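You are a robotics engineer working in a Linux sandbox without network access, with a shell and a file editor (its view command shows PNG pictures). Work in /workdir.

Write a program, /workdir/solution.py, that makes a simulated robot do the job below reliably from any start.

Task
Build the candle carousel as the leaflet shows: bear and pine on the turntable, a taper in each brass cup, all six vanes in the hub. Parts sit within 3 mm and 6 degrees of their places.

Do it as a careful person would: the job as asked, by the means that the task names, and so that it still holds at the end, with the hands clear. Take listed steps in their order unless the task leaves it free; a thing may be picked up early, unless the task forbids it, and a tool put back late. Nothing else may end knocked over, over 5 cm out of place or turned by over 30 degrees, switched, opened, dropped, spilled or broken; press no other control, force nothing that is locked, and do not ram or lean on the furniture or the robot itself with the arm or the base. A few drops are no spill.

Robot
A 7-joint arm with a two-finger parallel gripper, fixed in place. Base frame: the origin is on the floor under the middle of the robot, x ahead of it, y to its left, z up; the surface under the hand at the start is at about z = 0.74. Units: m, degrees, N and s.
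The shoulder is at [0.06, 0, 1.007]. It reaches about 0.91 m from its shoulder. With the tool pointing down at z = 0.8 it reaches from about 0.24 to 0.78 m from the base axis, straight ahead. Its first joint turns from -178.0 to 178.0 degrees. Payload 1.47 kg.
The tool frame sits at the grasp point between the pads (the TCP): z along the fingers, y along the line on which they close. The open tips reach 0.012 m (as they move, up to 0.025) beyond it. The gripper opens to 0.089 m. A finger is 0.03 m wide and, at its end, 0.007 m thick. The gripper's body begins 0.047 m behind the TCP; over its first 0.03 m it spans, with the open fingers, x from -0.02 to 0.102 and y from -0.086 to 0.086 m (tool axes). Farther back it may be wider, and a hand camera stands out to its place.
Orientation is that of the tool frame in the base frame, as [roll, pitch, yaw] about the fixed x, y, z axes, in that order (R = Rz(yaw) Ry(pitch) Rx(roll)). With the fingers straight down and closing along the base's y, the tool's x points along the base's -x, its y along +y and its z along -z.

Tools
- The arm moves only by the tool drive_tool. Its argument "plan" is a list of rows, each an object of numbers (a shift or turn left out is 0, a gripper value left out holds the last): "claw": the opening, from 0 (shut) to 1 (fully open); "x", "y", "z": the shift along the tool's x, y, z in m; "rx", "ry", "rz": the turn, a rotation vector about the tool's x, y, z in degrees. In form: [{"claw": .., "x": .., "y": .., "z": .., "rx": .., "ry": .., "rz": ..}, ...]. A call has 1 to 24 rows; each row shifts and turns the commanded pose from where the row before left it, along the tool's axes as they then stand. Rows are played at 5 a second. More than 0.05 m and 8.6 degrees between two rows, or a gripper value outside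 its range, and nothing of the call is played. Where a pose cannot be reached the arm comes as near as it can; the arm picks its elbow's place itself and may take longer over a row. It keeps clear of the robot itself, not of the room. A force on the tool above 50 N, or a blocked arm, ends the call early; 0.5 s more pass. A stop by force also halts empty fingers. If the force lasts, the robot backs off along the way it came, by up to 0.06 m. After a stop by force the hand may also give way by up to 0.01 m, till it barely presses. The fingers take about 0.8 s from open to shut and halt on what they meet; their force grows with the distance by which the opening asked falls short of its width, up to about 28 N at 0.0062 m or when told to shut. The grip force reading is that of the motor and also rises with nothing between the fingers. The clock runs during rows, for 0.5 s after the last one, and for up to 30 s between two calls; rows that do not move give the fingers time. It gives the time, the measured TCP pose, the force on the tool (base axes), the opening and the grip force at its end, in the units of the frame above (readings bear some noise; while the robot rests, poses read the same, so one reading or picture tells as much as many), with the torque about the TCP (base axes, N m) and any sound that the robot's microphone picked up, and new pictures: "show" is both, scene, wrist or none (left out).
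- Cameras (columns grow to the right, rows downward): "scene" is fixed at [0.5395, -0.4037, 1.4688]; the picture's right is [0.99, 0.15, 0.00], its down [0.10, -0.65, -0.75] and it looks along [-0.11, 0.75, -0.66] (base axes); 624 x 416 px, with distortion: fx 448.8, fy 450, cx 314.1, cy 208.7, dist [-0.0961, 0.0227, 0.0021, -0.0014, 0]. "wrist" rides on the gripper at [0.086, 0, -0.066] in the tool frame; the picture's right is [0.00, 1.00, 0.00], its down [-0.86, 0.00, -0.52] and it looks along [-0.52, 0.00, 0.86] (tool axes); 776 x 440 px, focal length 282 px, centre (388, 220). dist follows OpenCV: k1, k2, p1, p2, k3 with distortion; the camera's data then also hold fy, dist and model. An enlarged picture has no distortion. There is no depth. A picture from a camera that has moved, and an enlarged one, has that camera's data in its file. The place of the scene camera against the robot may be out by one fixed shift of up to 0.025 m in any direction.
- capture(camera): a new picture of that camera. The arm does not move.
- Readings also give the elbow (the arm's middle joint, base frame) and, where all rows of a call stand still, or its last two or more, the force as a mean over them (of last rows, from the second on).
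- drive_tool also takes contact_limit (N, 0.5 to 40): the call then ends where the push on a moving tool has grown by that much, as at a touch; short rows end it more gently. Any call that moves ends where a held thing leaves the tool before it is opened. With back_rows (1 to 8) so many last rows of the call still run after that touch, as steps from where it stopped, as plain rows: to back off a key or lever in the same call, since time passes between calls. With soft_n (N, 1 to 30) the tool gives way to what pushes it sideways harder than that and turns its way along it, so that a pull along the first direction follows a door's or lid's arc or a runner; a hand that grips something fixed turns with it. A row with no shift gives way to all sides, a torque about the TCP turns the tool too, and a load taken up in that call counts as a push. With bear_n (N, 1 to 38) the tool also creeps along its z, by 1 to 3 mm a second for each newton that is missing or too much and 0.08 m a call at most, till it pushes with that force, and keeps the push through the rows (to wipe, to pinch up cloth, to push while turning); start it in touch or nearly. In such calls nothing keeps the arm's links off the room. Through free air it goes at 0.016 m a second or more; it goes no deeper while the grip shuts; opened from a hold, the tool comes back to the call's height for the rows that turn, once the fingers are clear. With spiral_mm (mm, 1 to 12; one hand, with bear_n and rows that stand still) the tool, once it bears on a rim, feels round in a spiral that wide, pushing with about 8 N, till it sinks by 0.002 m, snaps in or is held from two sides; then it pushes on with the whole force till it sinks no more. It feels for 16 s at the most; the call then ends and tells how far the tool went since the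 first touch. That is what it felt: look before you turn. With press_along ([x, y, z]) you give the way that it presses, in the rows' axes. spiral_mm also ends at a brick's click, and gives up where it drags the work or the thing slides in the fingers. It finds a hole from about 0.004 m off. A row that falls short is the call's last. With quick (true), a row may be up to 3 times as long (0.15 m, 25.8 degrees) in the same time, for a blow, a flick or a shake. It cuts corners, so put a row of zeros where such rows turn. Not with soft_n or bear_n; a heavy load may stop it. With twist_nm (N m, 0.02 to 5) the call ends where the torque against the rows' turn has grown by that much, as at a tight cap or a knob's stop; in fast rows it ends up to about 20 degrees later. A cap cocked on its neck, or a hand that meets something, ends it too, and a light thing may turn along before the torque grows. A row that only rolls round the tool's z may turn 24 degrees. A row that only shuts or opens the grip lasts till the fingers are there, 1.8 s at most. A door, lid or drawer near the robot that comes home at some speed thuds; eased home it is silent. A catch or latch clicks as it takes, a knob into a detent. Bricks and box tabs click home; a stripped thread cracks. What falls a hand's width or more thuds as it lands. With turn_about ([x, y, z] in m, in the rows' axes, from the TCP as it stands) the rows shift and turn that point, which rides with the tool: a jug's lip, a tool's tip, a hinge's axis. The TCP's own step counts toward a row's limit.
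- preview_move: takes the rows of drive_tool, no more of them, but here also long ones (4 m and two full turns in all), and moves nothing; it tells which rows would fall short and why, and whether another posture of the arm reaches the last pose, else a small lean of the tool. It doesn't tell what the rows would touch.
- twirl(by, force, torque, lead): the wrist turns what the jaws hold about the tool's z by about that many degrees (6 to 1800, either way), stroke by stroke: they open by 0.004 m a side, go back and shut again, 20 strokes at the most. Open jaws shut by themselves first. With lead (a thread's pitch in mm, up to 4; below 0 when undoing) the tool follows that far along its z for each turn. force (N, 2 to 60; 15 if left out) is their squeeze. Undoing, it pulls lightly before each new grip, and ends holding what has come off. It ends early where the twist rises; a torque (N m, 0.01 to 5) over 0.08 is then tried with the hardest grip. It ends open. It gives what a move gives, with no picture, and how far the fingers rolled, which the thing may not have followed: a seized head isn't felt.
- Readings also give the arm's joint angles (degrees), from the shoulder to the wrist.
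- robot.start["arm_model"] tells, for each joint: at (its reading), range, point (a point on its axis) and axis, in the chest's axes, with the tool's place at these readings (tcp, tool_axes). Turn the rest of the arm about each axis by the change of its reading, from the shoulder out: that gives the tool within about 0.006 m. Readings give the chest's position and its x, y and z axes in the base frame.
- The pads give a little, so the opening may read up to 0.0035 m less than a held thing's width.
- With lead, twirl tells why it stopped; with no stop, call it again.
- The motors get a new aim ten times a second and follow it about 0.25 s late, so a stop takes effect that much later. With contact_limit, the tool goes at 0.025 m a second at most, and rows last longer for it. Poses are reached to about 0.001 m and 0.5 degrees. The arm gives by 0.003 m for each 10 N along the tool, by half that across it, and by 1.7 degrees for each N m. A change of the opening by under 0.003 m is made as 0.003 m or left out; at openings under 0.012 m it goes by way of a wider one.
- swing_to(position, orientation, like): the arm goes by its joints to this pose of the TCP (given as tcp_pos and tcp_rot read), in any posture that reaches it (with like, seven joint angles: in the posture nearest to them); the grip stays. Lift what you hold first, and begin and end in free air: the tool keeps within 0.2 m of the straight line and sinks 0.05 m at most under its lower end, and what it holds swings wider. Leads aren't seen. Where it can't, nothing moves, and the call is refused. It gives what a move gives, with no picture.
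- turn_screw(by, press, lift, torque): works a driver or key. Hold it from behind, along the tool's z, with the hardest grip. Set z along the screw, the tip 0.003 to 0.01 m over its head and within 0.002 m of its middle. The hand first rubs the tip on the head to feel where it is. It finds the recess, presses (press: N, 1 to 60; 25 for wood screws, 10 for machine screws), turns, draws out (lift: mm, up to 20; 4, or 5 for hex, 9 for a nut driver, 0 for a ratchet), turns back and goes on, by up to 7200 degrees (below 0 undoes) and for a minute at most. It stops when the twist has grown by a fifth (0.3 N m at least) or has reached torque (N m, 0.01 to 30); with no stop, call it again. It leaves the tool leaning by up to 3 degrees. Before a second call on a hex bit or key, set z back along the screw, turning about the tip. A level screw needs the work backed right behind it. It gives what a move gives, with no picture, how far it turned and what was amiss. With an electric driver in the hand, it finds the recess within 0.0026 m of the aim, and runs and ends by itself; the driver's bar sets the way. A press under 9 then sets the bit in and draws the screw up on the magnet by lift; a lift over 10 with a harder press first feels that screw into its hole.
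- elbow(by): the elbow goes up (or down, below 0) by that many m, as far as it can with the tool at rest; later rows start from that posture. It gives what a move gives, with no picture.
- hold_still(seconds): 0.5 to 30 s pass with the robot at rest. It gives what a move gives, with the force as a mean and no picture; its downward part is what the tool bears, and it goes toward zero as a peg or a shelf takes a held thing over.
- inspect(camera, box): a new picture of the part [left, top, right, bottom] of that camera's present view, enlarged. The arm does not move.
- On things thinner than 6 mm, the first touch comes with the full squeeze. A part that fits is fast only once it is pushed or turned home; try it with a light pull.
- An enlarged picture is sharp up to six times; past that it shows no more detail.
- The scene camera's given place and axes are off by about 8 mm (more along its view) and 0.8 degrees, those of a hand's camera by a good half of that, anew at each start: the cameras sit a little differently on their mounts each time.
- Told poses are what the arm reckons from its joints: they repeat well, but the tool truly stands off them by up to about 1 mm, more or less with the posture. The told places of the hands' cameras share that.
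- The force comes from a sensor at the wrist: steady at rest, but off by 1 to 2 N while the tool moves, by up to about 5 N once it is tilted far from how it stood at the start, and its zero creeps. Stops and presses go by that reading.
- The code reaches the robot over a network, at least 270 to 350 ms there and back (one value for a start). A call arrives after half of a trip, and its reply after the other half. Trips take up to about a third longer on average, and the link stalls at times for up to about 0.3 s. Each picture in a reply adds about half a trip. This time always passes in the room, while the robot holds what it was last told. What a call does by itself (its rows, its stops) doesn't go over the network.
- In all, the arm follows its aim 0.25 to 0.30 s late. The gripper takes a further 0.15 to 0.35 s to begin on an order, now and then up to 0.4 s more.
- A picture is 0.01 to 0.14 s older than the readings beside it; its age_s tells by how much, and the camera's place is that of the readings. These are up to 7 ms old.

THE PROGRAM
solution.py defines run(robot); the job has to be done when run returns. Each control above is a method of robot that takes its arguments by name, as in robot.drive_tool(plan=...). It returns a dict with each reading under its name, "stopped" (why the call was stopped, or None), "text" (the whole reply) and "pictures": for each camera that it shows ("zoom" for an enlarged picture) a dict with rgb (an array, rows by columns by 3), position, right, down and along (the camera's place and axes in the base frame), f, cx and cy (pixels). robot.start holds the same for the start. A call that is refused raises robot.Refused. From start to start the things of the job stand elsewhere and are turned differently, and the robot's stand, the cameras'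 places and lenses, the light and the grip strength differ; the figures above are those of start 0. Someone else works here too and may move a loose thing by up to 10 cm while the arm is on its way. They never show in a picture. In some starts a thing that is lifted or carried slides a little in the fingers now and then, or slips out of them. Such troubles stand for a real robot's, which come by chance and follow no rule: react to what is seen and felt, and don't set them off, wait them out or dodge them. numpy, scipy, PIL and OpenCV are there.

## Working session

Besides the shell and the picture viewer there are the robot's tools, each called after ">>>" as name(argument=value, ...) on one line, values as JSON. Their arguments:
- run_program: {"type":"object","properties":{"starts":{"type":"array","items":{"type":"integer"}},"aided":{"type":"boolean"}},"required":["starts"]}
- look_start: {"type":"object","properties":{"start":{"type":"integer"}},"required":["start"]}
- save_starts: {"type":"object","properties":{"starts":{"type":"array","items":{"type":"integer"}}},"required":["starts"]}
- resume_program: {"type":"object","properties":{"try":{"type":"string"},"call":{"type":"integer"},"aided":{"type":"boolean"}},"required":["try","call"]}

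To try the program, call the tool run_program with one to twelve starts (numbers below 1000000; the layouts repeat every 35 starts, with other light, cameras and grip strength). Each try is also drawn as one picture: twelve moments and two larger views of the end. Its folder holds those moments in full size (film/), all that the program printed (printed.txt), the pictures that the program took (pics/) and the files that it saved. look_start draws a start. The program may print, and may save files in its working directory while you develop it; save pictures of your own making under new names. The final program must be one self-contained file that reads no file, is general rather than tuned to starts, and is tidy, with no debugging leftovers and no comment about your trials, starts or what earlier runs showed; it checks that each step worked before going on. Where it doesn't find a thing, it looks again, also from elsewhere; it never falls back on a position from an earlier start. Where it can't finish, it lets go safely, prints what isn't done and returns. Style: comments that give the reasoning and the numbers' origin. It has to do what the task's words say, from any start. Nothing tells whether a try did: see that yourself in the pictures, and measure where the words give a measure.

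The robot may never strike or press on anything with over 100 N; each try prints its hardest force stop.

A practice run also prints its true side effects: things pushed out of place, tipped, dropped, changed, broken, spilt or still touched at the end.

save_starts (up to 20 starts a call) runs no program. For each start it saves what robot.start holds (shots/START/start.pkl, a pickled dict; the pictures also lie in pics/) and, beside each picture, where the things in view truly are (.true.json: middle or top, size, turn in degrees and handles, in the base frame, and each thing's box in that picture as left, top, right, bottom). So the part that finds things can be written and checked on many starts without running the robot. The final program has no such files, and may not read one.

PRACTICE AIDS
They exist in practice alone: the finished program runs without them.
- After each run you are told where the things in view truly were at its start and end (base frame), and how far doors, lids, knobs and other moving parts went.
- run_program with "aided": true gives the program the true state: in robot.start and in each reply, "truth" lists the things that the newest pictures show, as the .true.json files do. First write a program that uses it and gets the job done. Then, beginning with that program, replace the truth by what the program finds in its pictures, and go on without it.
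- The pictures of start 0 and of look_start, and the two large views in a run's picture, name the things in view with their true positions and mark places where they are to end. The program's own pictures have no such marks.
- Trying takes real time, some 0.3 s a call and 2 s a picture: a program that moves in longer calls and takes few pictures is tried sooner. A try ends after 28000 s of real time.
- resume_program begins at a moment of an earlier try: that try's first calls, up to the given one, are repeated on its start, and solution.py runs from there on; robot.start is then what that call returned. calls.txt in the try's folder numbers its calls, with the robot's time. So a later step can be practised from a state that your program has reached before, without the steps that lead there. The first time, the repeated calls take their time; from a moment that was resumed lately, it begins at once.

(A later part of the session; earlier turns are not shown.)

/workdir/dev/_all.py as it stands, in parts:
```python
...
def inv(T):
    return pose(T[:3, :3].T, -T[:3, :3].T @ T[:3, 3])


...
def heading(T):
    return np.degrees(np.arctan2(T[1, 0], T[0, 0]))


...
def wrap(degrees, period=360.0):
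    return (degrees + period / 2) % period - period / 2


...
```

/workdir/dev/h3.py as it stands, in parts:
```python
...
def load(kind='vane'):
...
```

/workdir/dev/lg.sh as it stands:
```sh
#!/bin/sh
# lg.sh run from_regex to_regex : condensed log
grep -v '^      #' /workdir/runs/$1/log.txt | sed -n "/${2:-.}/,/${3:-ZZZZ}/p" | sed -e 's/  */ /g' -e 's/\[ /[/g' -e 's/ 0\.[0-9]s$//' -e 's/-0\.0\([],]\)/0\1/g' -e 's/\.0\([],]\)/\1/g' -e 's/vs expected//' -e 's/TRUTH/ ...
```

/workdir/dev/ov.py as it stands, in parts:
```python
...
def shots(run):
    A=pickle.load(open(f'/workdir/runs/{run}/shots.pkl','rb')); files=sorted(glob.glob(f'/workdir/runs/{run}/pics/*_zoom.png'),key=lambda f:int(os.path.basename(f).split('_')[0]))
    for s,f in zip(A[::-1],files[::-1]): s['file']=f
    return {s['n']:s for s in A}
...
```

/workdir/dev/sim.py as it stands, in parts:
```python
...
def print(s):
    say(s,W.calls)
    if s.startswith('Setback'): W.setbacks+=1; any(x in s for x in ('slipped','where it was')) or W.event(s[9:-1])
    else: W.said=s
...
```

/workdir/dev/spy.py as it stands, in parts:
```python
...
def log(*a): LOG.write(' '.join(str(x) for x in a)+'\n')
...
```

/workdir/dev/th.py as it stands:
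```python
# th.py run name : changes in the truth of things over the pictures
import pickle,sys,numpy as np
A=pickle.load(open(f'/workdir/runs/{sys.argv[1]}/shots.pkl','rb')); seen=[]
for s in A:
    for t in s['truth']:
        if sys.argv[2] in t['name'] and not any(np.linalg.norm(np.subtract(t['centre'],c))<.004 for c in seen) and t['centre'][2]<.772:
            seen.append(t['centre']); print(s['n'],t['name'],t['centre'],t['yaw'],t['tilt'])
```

>>> resume_program(try="022_start203", call=282, aided=true)

```text
start 203: the program ran to its end; ended at 2097 s after 696 calls; force stops 0; side effects: none; picture: runs/025_start203/film.png
truly, at the start (base frame, m): carousel base middle [0.309, 0.305, 0.779], turned -49.0 degrees; carousel turntable middle [0.009, 0.604, 0.815], turned -138.0 degrees; fretwork bear middle [0.279, 0.701, 0.762], turned 56.0 degrees; fretwork pine middle [0.173, 0.748, 0.774], turned -20.0 degrees; beeswax taper middle [0.531, -0.047, 0.788], turned -50.0 degrees; beeswax taper middle [0.573, -0.011, 0.788], turned -50.0 degrees; beeswax taper middle [0.615, 0.024, 0.788], turned -50.0 degrees; vane hub middle [0.737, 0.153, 0.749], turned -55.0 degrees; carousel vane middle [0.096, 0.415, 0.749], turned 38.0 degrees; carousel vane middle [0.222, 0.604, 0.747], turned -1.0 degrees; carousel vane middle [0.191, 0.502, 0.763], turned 135.0 degrees; carousel vane middle [0.446, 0.045, 0.747], turned 88.0 degrees; carousel vane middle [0.619, 0.162, 0.747], turned -116.0 degrees; carousel vane middle [0.348, 0.519, 0.747], turned 127.0 degrees; vane holder middle [0.428, 0.173, 0.752], turned -45.0 degrees; candle block middle [0.573, -0.011, 0.751], turned 40.0 degrees
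truly, at the end (base frame, m): carousel base middle [0.309, 0.305, 0.779], turned -49.0 degrees; carousel turntable middle [0.309, 0.305, 0.843], turned -41.0 degrees; fretwork bear middle [0.337, 0.277, 0.796], turned -132.0 degrees; fretwork pine middle [0.28, 0.331, 0.808], turned 51.0 degrees; beeswax taper middle [0.221, 0.336, 0.807], turned -69.0 degrees; beeswax taper middle [0.327, 0.213, 0.807], turned -43.0 degrees; beeswax taper middle [0.381, 0.367, 0.807], turned 157.0 degrees; vane hub middle [0.31, 0.305, 0.912], turned -161.0 degrees; carousel vane middle [0.377, 0.329, 0.921], turned 19.0 degrees; carousel vane middle [0.243, 0.282, 0.921], turned -161.0 degrees; carousel vane middle [0.256, 0.352, 0.921], turned 139.0 degrees; carousel vane middle [0.323, 0.375, 0.921], turned 79.0 degrees; carousel vane middle [0.296, 0.236, 0.921], turned -101.0 degrees; carousel vane middle [0.363, 0.259, 0.921], turned -41.0 degrees; vane holder middle [0.173, 0.428, 0.752], turned 135.0 degrees; vane holder middle [0.428, 0.173, 0.752], turned -45.0 degrees
solution.py:2823: UserWarning: Gimbal lock detected. Setting third angle to zero since it is not possible to uniquely determine all angles.
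  log(f"    plan {part.kind.name} cost {P.cost:.1f} {dt:.1f}s",*(() if P.grasp is None else (f"grasp {ps(P.grasp.tool)} w{P.grasp.width*1e3:.1f}",'seat' if P.goal.home else 'TABLE',ps(P.goal.pose))))
The carousel is built.
```

```bash
cd /workdir; for r in 024_start197 025_start203; do echo == $r; W=135 dev/lg.sh $r | grep -E 'PRINT|PUSH|push_start|put_down|^STEP|built' | uniq | awk '/^STEP/{printf "%s ",$2; next} {print}' | head -24; done
```

```text
== 024_start197
bear PRINT Setback: no loose bear is to be seen. t 625.2 call 91
bear PRINT Setback: no loose bear is to be seen. t 811.7 call 158
bear PRINT Setback: no loose bear is to be seen. t 996.8 call 223
bear PRINT Setback: no loose bear is to be seen. t 1191.9 call 290
pine PRINT Setback: no loose pine is to be seen. t 1360.8 call 356
pine PRINT Setback: no loose pine is to be seen. t 1481.7 call 421
taper  built 18s cpu
taper  built 14s cpu
taper  put_down
 NOT built 19s cpu
taper  PUSH T d[-0.4 0.1 0.2] yaw -0 tilt 90/90
 push_start taper [343.3,373.4,749.4] [90.9,74.1,-47.4] stroke [-51.4 -61.3 0. ] tool [352.8,384.6,783] [-178.2,19.9,140.3] 5s
 PUSHED T d[-17.9 -17.7 -0.5] yaw 0 tilt 90/90
 NOT built 16s cpu
taper  PUSH T d[0.2 0.5 -0.3] yaw 0 tilt 90/90
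 push_start taper [315.6,332.7,748.8] [90.1,69,-51.9] stroke [-61.3 -51.4 0. ] tool [321.6,345.6,782.6] [-178.2,-19.9,174.7] 6s
 PUSHED T d[-5.5 -4.1 -0.2] yaw 0 tilt 90/90
 NOT built 19s cpu
taper  put_down
 NOT built 14s cpu
taper  built 6s cpu
== 025_start203
bear PRINT Setback: no loose bear is to be seen. t 820.4 call 102
bear PRINT Setback: no loose bear is to be seen. t 1000.5 call 170
taper  put_down
 NOT built 35s cpu
taper  built 7s cpu
taper  put_down
 NOT built 10s cpu
taper  built 6s cpu
hub PRINT Setback: something was in the way to the hub. t 1465.4 call 380
hub  built 5s cpu
vane  built 35s cpu
vane  built 13s cpu
vane  built 12s cpu
vane  built 16s cpu
vane  put_down
 NOT built 15s cpu
vane  built 8s cpu
vane  put_down
 NOT built 9s cpu
vane  built 4s cpu
PRINT The carousel is built. t 2096.8 call 694
```

```bash
cd /workdir && W=125 dev/lg.sh 024_start197 | grep -E 'SURVEY|turntable|search (bear|pine).*\+1|refit (bear|pine)' | head -24; W=125 dev/lg.sh 025_start203 'STEP hub' 'call 380' | tail -8; awk '/^      #[0-9]+ /{n=substr($1,2)+0; if(n>=377&&n<=380&&$2!="inspect")print}' runs/025_start203/log.txt | sed -e 's/  */ /g; s/, /,/g' | cut -c1-150
```

```text
SURVEY t 432.0
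 search turntable effort0 +1 5s ['[411.5,257.1,768.8] [-0.1,-0.1,118.6]']
SURVEY t 636.5
 refit turntable s0.70 seen2.7/3 moved [0.2 -0.4 -0.4] 0.9deg misfit 0.5mm 0.1deg T d[-0.1 0.7 0.9] yaw -6 tilt 0/0
SURVEY t 832.6
 refit turntable s0.69 seen2.7/3 moved [-0.1 0. -0.1] 0.7deg misfit 0.5mm 0.1deg T d[-0.1 0.8 0.7] yaw -6 tilt 0/0
SURVEY t 1016.2
 refit turntable s0.69 seen2.7/3 moved [0.1 0. 0.1] 0.3deg misfit 0.5mm 0.1deg T d[-0.1 0.8 0.9] yaw -6 tilt 0/0
SURVEY t 1212.1
 refit turntable s0.67 seen2.7/3 moved [-0. 0. -0.1] 0.1deg misfit 0.4mm 0.1deg T d[-0. 0.9 0.7] yaw -5 tilt 0/0
 search bear effort0 +1 1s ['[434.1,224.1,773.9] [-0.4,-1.1,-148]']
SURVEY t 1368.8
 refit turntable s0.67 seen2.5/3 moved [-0. 0. 0.] 0.3deg misfit 0.4mm 0.2deg T d[-0.1 0.7 0.7] yaw -5 tilt 0/0
 refit bear s0.54 seen2.1/3 moved [0.5 0.3 0. ] 0.5deg misfit 2.9mm 1.9deg T d[-0.1 0.4 0.1] yaw -0 tilt 1/0
SURVEY t 1489.4
 refit turntable s0.72 seen2.5/3 moved [0. -0.1 0. ] 1.6deg misfit 0.5mm 0.1deg T d[-0.1 0.9 0.7] yaw -4 tilt 0/0
 refit bear s0.57 seen2.1/3 moved [-0.6 -0.3 -0. ] 1.5deg misfit 2.3mm 0.5deg T d[-0.1 0.7 0.2] yaw -0 tilt 0/0
 search pine effort0 +1 0s ['[389.6,289.4,774.2] [-0.1,-1,32.4]']
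 refit turntable s0.67 seen0.7/1 moved [-0.3 0.1 -0.1] 3.7deg misfit 0.4mm 0.2deg T d[-0.2 1.1 0.6] yaw -0 tilt 0/0
 refit turntable s0.62 seen0.5/1 moved [0.2 0.2 -0. ] 1.9deg misfit 0.1mm 0.0deg T d[-0.2 1.4 0.5] yaw -2 tilt 0/0
 refit turntable s0.81 seen0.4/1 moved [0. 0.1 0. ] 0.9deg misfit 0.1mm 0.1deg T d[-0.6 1. 0.6] yaw -1 tilt 0/0
 refit vane s0.77 seen2.5/3 moved [-0.2 0. 0.8] 0.9deg misfit 1.1mm 3.4deg T d[-0.1 -0.4 0.2] yaw 0 tilt 3/4
 refit vane s0.68 seen2.4/3 moved [-0.5 0.9 0.9] 1.2deg misfit 0.4mm 3.6deg T d[0.5 -0.5 -0.4] yaw 0 tilt 4/4
 refit vane s0.65 seen2.6/3 moved [0.2 -0.1 0.7] 2.2deg misfit 0.8mm 3.6deg T d[0.2 -1.1 -0. ] yaw 0 tilt 3/4
 refit vane s0.69 seen2.4/3 moved [-0.3 0.1 0.4] 0.8deg misfit 0.6mm 3.4deg T d[0.3 -0.4 -0.4] yaw 0 tilt 3/4
 refit taper s0.78 seen1.5/3 moved [-0.1 0. -0.1] 0.3deg misfit 1.1mm 0.0deg T d[-0.7 -0.1 -0.9] yaw -0 tilt 0/0
 refit taper s0.72 seen2.2/3 moved [0.2 -0.6 0.4] 0.4deg misfit 0.7mm 0.1deg T d[-0.4 -1.2 0.4] yaw -0 tilt 0/0
 refit taper s0.78 seen2.1/3 moved [-0.2 -0.5 0.1] 0.1deg misfit 0.8mm 0.2deg T d[1.1 -0.6 -0.5] yaw -0 tilt 0/0
PRINT The carousel is built. t 2096.8 call 694
 #378 drive t1460.6 n2 [0.7359,0.154,0.808] [-180.0,0.0,-94.6] w0.0649 F[-0.1,-1.0,0.4] q[14,56,-2,58,2,66,107] ''
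 #379 drive t1463.3 n10 [0.7375,0.1537,0.7771] [-179.8,0.0,-94.6] w0.0649 F[-0.6,-0.9,1.7] q[14,59,-2,58,2,62,107] ''
 #380 drive t1465.4 n5 [0.737,0.1534,0.8279] [-179.7,0.0,-94.6] w0.0649 F[-0.2,-1.0,0.0] q[14,55,-2,57,2,68,107] ''
```

```bash
cd /workdir && grep -n -E 'STEP hub' runs/025_start203/log.txt | head -2; awk '/STEP hub/{f=1} f&&/something was/{exit} f' runs/025_start203/log.txt | grep -v inspect | sed -e 's/  */ /g; s/, /,/g' | cut -c1-170 | tail -12; dev/py th.py 025_start203 hub | head -4
```

```text
589:STEP hub t 1430.6 call 364
666:STEP hub t 1513.8 call 410
 #371 swing t1445.5 n0 [0.731,0.1804,0.8419] [-180.0,10.1,102.7] w0.0255 F[-0.7,-1.0,-0.1] q[18,56,-1,53,-10,72,-81] ''
 refit hub s0.83 seen4.0/4 moved [-0.2 -0.5 -0.1] 0.1deg TRUTH d[-0.2 0.2 -0.1] yaw 0 tilt 0/0 0.1s
 refit vane s0.81 seen1.6/4 moved [-0.2 -0.7 -0.8] 3.7deg TRUTH d[-0.4 -0.7 0.4] yaw 0 tilt 33/33 0.0s
 plan hub cost 1.6 4.2s grasp [0.0,-0.0,24.5] [180.0,0.0,-100.0] w56.4 seat [308.9,305.4,902.8] [-0.1,-0.1,80.8]
 take
 #374 drive t1452.8 n2 [0.7308,0.1813,0.842] [-180.0,10.0,102.7] w0.0649 F[-0.3,-0.8,0.0] q[19,56,-1,53,-10,72,-81] ''
 #375 swing t1455.7 n0 [0.7331,0.1675,0.8344] [175.0,-0.4,4.2] w0.0649 F[-0.3,-0.9,-0.5] q[16,56,-2,54,-4,70,13] ''
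 #376 swing t1458.7 n0 [0.7365,0.1533,0.8283] [180.0,0.0,-94.7] w0.0649 F[-0.1,-1.4,-0.1] q[14,55,-2,56,2,68,107] ''
 refit hub s0.79 seen5.0/5 moved [-0. -0. -0.1] 0.0deg TRUTH d[-0.3 0.1 -0.1] yaw 0 tilt 0/0 0.1s
 #378 drive t1460.6 n2 [0.7359,0.154,0.808] [-180.0,0.0,-94.6] w0.0649 F[-0.1,-1.0,0.4] q[14,56,-2,58,2,66,107] ''
 #379 drive t1463.3 n10 [0.7375,0.1537,0.7771] [-179.8,0.0,-94.6] w0.0649 F[-0.6,-0.9,1.7] q[14,59,-2,58,2,62,107] ''
 #380 drive t1465.4 n5 [0.737,0.1534,0.8279] [-179.7,0.0,-94.6] w0.0649 F[-0.2,-1.0,0.0] q[14,55,-2,57,2,68,107] ''
6 vane hub [0.737, 0.153, 0.749] -55.0 0
386 vane hub [0.791, 0.119, 0.749] -54.0 0
```

```bash
cd /workdir && cat > dev/acc.py <<'EOF'
# acc.py batch.. : true end errors of the figures against the turntable (aided runs), and the program's own measure
from ov import *
for d in sorted(sum((glob.glob(f'/workdir/runs/{b}_*') for b in sys.argv[1:]),[])):
    A=pickle.load(open(d+'/shots.pkl','rb')); L=open(d+'/log.txt').read()
    if 'carousel is built' not in L: continue
    out=[]
    for name,per in (('bear',360),('pine',180)):
        E=[]
        for s in A:
            f=[t for t in s['truth'] if name in t['name']]; tt=[t for t in s['truth'] if 'turntable' in t['name']]
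            if f and tt and any(n==name and p for n,T,p in s['things']):
                v=np.subtract(f[0]['centre'],tt[0]['centre']); ring=tt[0]['yaw']+180*(abs(wrap(np.degrees(np.arctan2(v[1],v[0]))-tt[0]['yaw']))>90)
                E.append(wrap(f[0]['yaw']-(ring-90),per))
        s=A[-1]; T={n:T for n,T,p in s['things']}; own=wrap(heading(inv(T['turntable'])@T[name])+90,180)
        out.append(f"{name} {np.mean(E[:3]):4.1f} {np.mean(E[-12:]):4.1f} own {own:4.1f}")
    print(d.split('/')[-1].replace('_start',' '),' | '.join(out))
EOF
dev/py acc.py 020 021 022 023
```

```text
020 143 bear  1.0  0.0 own -0.1 | pine  2.0  1.0 own  1.3
020 144 bear -1.0  0.0 own -0.3 | pine  2.0  2.0 own  0.1
020 145 bear  1.0  1.0 own  0.4 | pine  0.0  0.0 own  0.3
020 146 bear -1.0 -1.0 own -1.2 | pine  1.0  1.0 own  0.5
020 147 bear  0.0  0.0 own  2.7 | pine  1.0  0.0 own  0.8
020 149 bear  0.0  0.0 own -1.3 | pine  3.0  2.0 own -0.4
020 163 bear -4.0 -3.0 own -1.5 | pine  1.0  1.0 own  0.1
020 165 bear  0.0  0.3 own  0.7 | pine  4.0  4.0 own  1.5
020 170 bear -1.0 -2.0 own -2.6 | pine  2.0  2.0 own  1.2
020 172 bear  0.0  0.0 own  0.6 | pine -2.0 -2.0 own -1.2
020 173 bear  0.0  0.0 own -0.4 | pine  1.0  1.0 own -0.2
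021 177 bear -1.0 -1.0 own -0.1 | pine -1.0 -1.0 own -0.1
021 183 bear  2.0  2.0 own  2.6 | pine -1.0 -1.0 own -1.4
021 189 bear  0.0  0.0 own -0.9 | pine  0.0  0.0 own -1.8
021 190 bear -2.0 -2.0 own -3.0 | pine  2.0  2.0 own  1.3
021 191 bear -1.0 -1.0 own -0.7 | pine  1.0  2.0 own  2.4
021 193 bear -1.0 -2.0 own -1.9 | pine  4.0  4.0 own  4.4
022 194 bear  0.0 -1.0 own  0.4 | pine -2.0 -2.0 own -1.0
022 195 bear  0.0  0.0 own -0.2 | pine  2.0  2.0 own  2.0
022 196 bear  0.0  1.0 own  0.3 | pine  0.0  0.0 own  0.4
022 199 bear  0.0  0.0 own  0.5 | pine  1.0  1.0 own  0.8
022 201 bear  0.0  0.0 own  0.1 | pine  1.0  0.0 own  1.0
022 202 bear  0.0  0.0 own  1.2 | pine  2.0  1.0 own  0.7
022 206 bear -1.0 -1.0 own -0.8 | pine -1.0 -1.0 own  0.1
022 209 bear -1.0 -1.0 own -0.3 | pine -1.0 -1.0 own -1.6
022 211 bear  1.0  1.0 own  0.3 | pine -1.0 -2.0 own -1.7
023 215 bear  1.0  0.0 own  0.2 | pine -2.0 -2.0 own -1.0
023 222 bear  0.0  0.0 own  0.3 | pine  0.0  1.0 own  1.2
023 225 bear -1.0 -1.0 own -0.9 | pine  1.0  1.0 own  1.5
023 226 bear  0.0  0.0 own -0.1 | pine  0.0 -1.0 own  0.2
023 233 bear -1.0 -2.0 own -0.8 | pine  0.0  0.0 own -0.1
023 235 bear -1.0 -1.0 own -0.8 | pine  2.0  2.0 own  2.2
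023 240 bear  0.0  0.0 own -0.8 | pine -1.0 -1.0 own -1.4
023 242 bear  0.0  0.0 own  1.1 | pine  0.0  0.0 own  0.2
023 243 bear  0.0  5.0 own  5.1 | pine  2.0  3.0 own  3.0
```

```bash
cd /workdir; ls runs | tail -30; wc -l src/*.py
```

```text
021_start190
021_start191
021_start192
021_start193
022_start194
022_start195
022_start196
022_start197
022_start199
022_start201
022_start202
022_start203
022_start204
022_start206
022_start209
022_start211
023_start213
023_start215
023_start217
023_start219
023_start222
023_start225
023_start226
023_start233
023_start235
023_start240
023_start242
023_start243
024_start197
025_start203
    24 src/00_head.py
    67 src/10_geometry.py
   172 src/20_shape.py
   165 src/30_kit.py
   235 src/40_arm.py
   538 src/50_vision.py
   415 src/60_scene.py
   609 src/70_planning.py
   237 src/80_lookout.py
   305 src/90_builder.py
  2767 total
```

```bash
cd /workdir; cat src/90_builder.py
```

```text
# ---------------------------------------------------------------------------
# Building
# ---------------------------------------------------------------------------

# The force reading is off by 1 to 2 N on the move, so a touch counts from twice that.
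TOUCH = 4
# Where to try (mm, along and across the camera's line of sight) if a part lands on its seat's
# rim: the tightest fit, a figure's, has 1.3 mm of play, and a picture tells least along its sight.
TRIES = ((0, 0), (0, 0), (1.3, 0), (-1.3, 0), (0, 1.3), (0, -1.3), (2.6, 0), (-2.6, 0))
# Thirteen parts, some taken twice, and room for mishaps; so many rounds in vain end the work.
ROUNDS, PATIENCE = 80, 18


class Builder:
    def __init__(self, robot):
        self.arm, self.scene = Arm(robot), Scene()
        self.planner = Planner(self.arm, self.scene)
        self.lookout = Lookout(robot, self.planner)

    def build(self):
        """Work through the leaflet; after any setback, look at everything anew."""
        known, idle = False, 0
        for _ in range(ROUNDS):
            idle += 1
            if idle > PATIENCE:
                return
            try:
                if self.arm.load:
                    self.deliver(to_seat=False)
                if not known:
                    self.rise()
                    self.lookout.survey()
                    known = True
                if self.scene.undone():
                    idle *= not self.advance(self.scene.undone()[0])
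                    continue
                self.lookout.audit()
                if not self.scene.undone():
                    return
            except Setback as setback:
                print(f"Setback: {setback}.")
                known = False

    def rise(self):
        """Lift the empty hand to the survey's height, in the upright posture that plans count on."""
        arm, chain = self.arm, self.arm.chain
        if not self.scene.things:
            arm.move(shift(z=max(0, 1.1 - arm.aim[2, 3])) @ arm.aim)
        azimuth = self.planner.bearing(arm.pose[:3, 3])[0]
        tool = (shift(*chain.shoulder[:2], 1.1) @ rot("z", azimuth) @ shift(0.45)
                @ pointing_down(np.clip(-np.degrees(arm.joints[6]), -120, 120)))
        if self.scene.things:
            self.planner.travel(tool)
        else:
            arm.swing(tool, chain.inverse(tool)[0][0])
        # Nearly shut, the fingers hide the least of the picture.
        arm.grip(0.02)

    def advance(self, kind):
        """Move one part for this step. Tells whether it is now built in."""
        part = self.choose(kind)
        views = self.lookout.study(part)
        if not part.parent:
            plan = self.planner.plan(part, to_seat=part.kind is kind)
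            if plan.grasp is None:
                self.push(part, views)
                return False
            tool = part.pose @ plan.grasp.tool
            with self.planner.attempt(tool):
                self.take(part, plan.grasp, views)
                self.deliver(to_seat=part.kind is kind)
            if plan.goal.home and not part.parent:
                self.planner.shunned.append(tool)
        return part.parent is not None

    def choose(self, kind):
        """The part of this kind that is easiest to take, or else another that is in its way."""
        parts = self.scene.loose(kind)
        if not parts:
            raise Setback(f"no loose {kind.name} is to be seen")
        free = [part for part in parts if not self.scene.lying_on(part)]
        plans, space = [self.planner.plan(part) for part in free], Space(self.scene, *free)
        # What the hub's vanes will come to hang over goes first.
        costs = [plan.cost - 100 * bool(plan.grasp and space.roofs(part.pose @ plan.grasp.tool, plan.grasp))
                 for part, plan in zip(free, plans)]
        if min(costs, default=np.inf) < np.inf:
            return free[np.argmin(costs)]
        # Clear away what lies on them, else draw one out from under it, else make room beside them.
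        tree = cKDTree(np.vstack([part.cloud for part in parts]))
        near = [other for step in STEPS if step is not kind for other in self.scene.loose(step)
                if tree.query(other.cloud)[0].min() < 0.04]
        covers = [cover for part in parts for cover in self.scene.lying_on(part)]
        return next((part for part in covers + parts + near
                     if self.planner.plan(part, to_seat=part.kind is kind).grasp),
                    min(covers + parts, key=lambda part: bool(self.scene.host(part))))

    def push(self, part, views):
        """Push a part that leaves the pads no room into the open, with the shut fingertips."""
        arm, name, before = self.arm, part.kind.name, part.centre
        strokes = [] if self.scene.host(part) else itertools.islice(self.planner.strokes(part), 0, 40, 3)
        for stroke in strokes:
            tool = self.planner.push_start(part, stroke)
            if tool is not None:
                break
        else:
            raise Setback(f"there is no way to take the {name}")
        arm.grip(0)
        with self.planner.attempt(tool):
            self.planner.travel(shift(z=0.05) @ tool, tool)
            views.append(self.lookout.picture(part.corners))
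            if not self.lookout.confirm(part, views) or np.linalg.norm(part.centre - before) > 3 * MM:
                raise Setback(f"the {name} is not where it was")
            # The parts weigh under a newton, so anything that can be felt is a jam.
            blocked = (arm.move(tool, 5 * MM, contact_limit=TOUCH)
                       or arm.move(shift(*stroke) @ tool, 4 * MM, contact_limit=TOUCH))
            arm.move(shift(*0.05 * UP - 3 * MM * unit(stroke)) @ arm.aim, 0.01)
            if blocked:
                raise Setback(f"the {name} cannot be pushed that way")
        part.put(shift(*stroke - 6 * MM * unit(stroke)) @ part.pose)

    def take(self, part, grasp, views):
        arm, name, planned = self.arm, part.kind.name, part.pose @ grasp.tool
        arm.grip(opened(grasp))
        self.planner.travel(hover_over(planned), planned)
        views.append(self.lookout.picture(part.corners))
        if not self.lookout.confirm(part, views) or gap(planned, part.pose @ grasp.tool)[0] > 6 * MM:
            raise Setback(f"the {name} is not where it was")
        tool = part.pose @ grasp.tool
        arm.move(tool @ shift(z=-STANDOFF))
        arm.move(tool, 5 * MM, contact_limit=1.5 * TOUCH)
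        miss = (inv(arm.pose) @ tool)[:3, 3]
        if np.linalg.norm(miss) > 2.5 * MM:
            self.draw_back(tool)
            raise Setback(f"something was in the way to the {name}")
        arm.grip(0)
        if not 0.55 * grasp.width < arm.opening < grasp.width + 2.5 * MM:
            arm.grip(max(opened(grasp), arm.opening + GAP))
            self.draw_back(tool)
            raise Setback(f"the fingers did not shut on the {name}")
        by_shank = part.kind is VANE and abs(grasp.tool[0, 1]) < 0.5
        hold = shift(miss[0], 0, miss[2]) @ inv(squared(grasp.tool, arm.opening) if by_shank else grasp.tool)
        self.lift(part, hold)
        # A vane only stays put in the fingers within about 11 degrees of flat on its shank.
        part.firm = grasp.firm and (part.kind is not VANE or abs(part.local[1, 1]) > 0.98)

    def lift(self, part, hold):
        """Lift a part that has just been gripped, and see that it alone has come up."""
        arm, host, rise = self.arm, self.scene.host(part), shift(z=lift_height(part))
        gripped = eased = arm.aim
        if host and part.kind is VANE:
            # Its blade's weight cocks the peg by 5 degrees; set upright, it slides out freely.
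            peg = part.pose @ shift(z=-6 * MM)
            eased = peg @ rot("y", -4) @ inv(peg) @ gripped
        self.scene.things.remove(part)
        part.parent, part.local, part.firm = arm, hold, False
        arm.load, self.lookout.expected_hold = part, hold
        if not arm.follow([eased, *between(eased, rise @ eased, 5 * MM)], contact_limit=2.5 * TOUCH):
            view = self.lookout.picture(part.corners)
            self.lookout.check_hold(view)
            if not (host and self.lookout.came_along(host, view, rise @ eased @ inv(gripped))):
                return
        arm.move(gripped, 3 * MM, contact_limit=TOUCH)
        self.let_go()
        raise Setback(f"the {part.kind.name} is caught on something")

    def draw_back(self, tool):
        """Back along the fingers and then up, as far as the arm reaches."""
        poses = np.array([*between(self.arm.aim, tool @ shift(z=-STANDOFF), 8 * MM), hover_over(tool)])
        self.arm.follow(poses[self.arm.chain.inverse(poses, self.arm.joints)[1] > -90])

    def let_go(self, parent=None, seat=None):
        part, self.arm.load = self.arm.load, None
        part.attach(parent, seat)
        self.scene.things.append(part)
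        self.arm.grip(self.arm.opening + 2 * GAP)
        self.draw_back(self.arm.aim)

    def deliver(self, to_seat):
        """Bring the held part to a seat, planning anew whenever that has moved; else put it down."""
        part = self.arm.load
        for count in range(6):
            goal = self.planner.plan(part, to_seat and count < 5).goal
            if goal is None:
                raise Setback(f"there is no place for the {part.kind.name}")
            tool = goal.pose @ inv(part.local)
            with self.planner.attempt(tool):
                if goal.home is None:
                    return self.put_down(tool, goal.rise)
                if self.approach(goal):
                    return self.insert(goal)
            if nearly(tool, self.over(goal, 0)):
                self.planner.shunned.append(tool)

    def put_down(self, tool, rise):
        part = self.arm.load
        self.planner.travel(shift(z=rise) @ tool, tool)
        self.arm.move(shift(z=-MM) @ tool, 2.5 * MM, contact_limit=TOUCH)
        self.let_go()
        # It now falls onto the side that is nearest to how it was held, keeping its heading.
        rest = max(part.kind.rests, key=lambda T: T[2, :3] @ part.pose[2, :3])
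        rest = rot("z", heading(part.pose @ inv(rest))) @ rest
        part.put(shift(*(part.centre - apply(rest, part.kind.shape.centre))[:2], TABLE) @ rest)

    def place_of(self, goal):
        """The goal's pose as its parent now stands."""
        return goal.home[0].pose @ goal.home[1] @ goal.spin

    def over(self, goal, rise):
        """The tool pose that holds the part so high over its seat."""
        place = self.place_of(goal)
        along_seat = min(rise, self.arm.load.kind.entry)
        return (raised(rise, goal.outward) @ shift(z=-along_seat) @ place @ shift(z=along_seat)
                @ inv(self.arm.load.local))

    def aim_at(self, goal, views):
        """Look at the part and its seat together. Tells whether both are still as planned."""
        part, parent = self.arm.load, goal.home[0]
        around = np.linalg.norm(parent.cloud - goal.pose[:3, 3], axis=1) < part.kind.shape.radius + 0.045
        views.append(self.lookout.picture(np.r_[part.corners, parent.cloud[around]]))
        before = self.over(goal, 0)
        self.lookout.check_hold(views[-1])
        return self.lookout.confirm(parent, views) and nearly(before, self.over(goal, 0))

    def approach(self, goal):
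        """Come down over the seat in stages, with a look at each: someone may move the carousel.
        Tells whether the part now hangs just over its seat."""
        arm, low, planned = self.arm, self.arm.load.kind.entry + 0.01, self.over(goal, 0)
        rises = np.linspace(goal.rise, low, 2 + int((goal.rise - low) / 0.07))
        rises = rises[self.planner.reach([self.over(goal, rise) for rise in rises], planned)[1] > 1]
        if not len(rises):
            return False
        high, views = self.over(goal, rises[0]), []
        self.planner.travel(high, planned)
        self.lookout.find_carousel(goal.home[0])
        if not nearly(planned, self.over(goal, 0)):
            return False
        if not nearly(high, arm.pose):
            self.planner.travel(high, planned)
        for rise in rises:
            blocked = rise < rises[0] and arm.move(self.over(goal, rise), 5 * MM, contact_limit=TOUCH)
            if blocked or not self.aim_at(goal, views):
                arm.move(high, 0.02)
                self.lookout.find_carousel(goal.home[0])
                return False
        return True

    def insert(self, goal):
        """Lower the part into its seat by touch, let go, and see that it sits there."""
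        arm, part, (parent, seat) = self.arm, self.arm.load, goal.home
        entry, sight = part.kind.entry, rot("z", heading(arm.pose))
        for along, across in TRIES:
            aside = shift(*apply(sight, (along * MM, across * MM, 0)))
            arm.settle(aside @ self.over(goal, entry + 3 * MM))
            # Rows of 1.5 mm go at 7.5 mm/s; a stop comes 0.25 s late, which adds about 6 N.
            down = (self.over(goal, -2 * MM) - self.over(goal, entry + 3 * MM))[:3, 3]
            arm.move(shift(*down) @ arm.aim, 1.5 * MM, contact_limit=TOUCH)
            # On the rim, the part would stand as high as its entry: 5.7 mm for a figure, more for others.
            if (inv(self.place_of(goal)) @ part.pose)[2, 3] < max(2.8 * MM, entry / 3):
                break
            arm.move(self.over(goal, entry + 0.01), 4 * MM)
            if not self.aim_at(goal, []):
                arm.move(shift(z=0.02) @ arm.aim, 0.01)
                raise Setback(f"the seat of the {part.kind.name} has moved")
        else:
            raise Setback(f"the {part.kind.name} does not go into its seat")
        part.put(self.place_of(goal))
        self.let_go(parent, seat)
        views = [self.lookout.picture(np.r_[part.corners, apply(part.pose, level(circle(0.045, 8), 0))])]
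        self.scene.refit(parent, views)
        if self.scene.refit(part, views).support < 0.55 or not part.sits_in(parent, seat):
            self.lookout.study(part)

    def finish(self):
        """Leave the hand empty and clear of everything, and tell what is not done."""
        for step in (self.lower_load, self.rise):
            try:
                step()
            except Setback as setback:
                print(f"Setback: {setback}.")
        undone = [kind.name for kind in self.scene.undone()]
        print(f"Not built in: {', '.join(undone)}." if undone else "The carousel is built.")

    def lower_load(self):
        """Put a part that is still held on the table, or at least lower it onto what is below."""
        try:
            if self.arm.load:
                self.deliver(to_seat=False)
        finally:
            if self.arm.load:
                drop = self.arm.load.corners[:, 2].min() - TABLE
                self.arm.move(shift(z=-drop) @ self.arm.aim, 3 * MM, contact_limit=TOUCH)
                self.let_go()


def nearly(A, B):
    """Whether a tool pose is so near to another that the room planned for it still holds."""
    return bool(np.all(np.less(gap(A, B), (8 * MM, 8))))


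def run(robot):
    builder = Builder(robot)
    builder.build()
    builder.finish()
```

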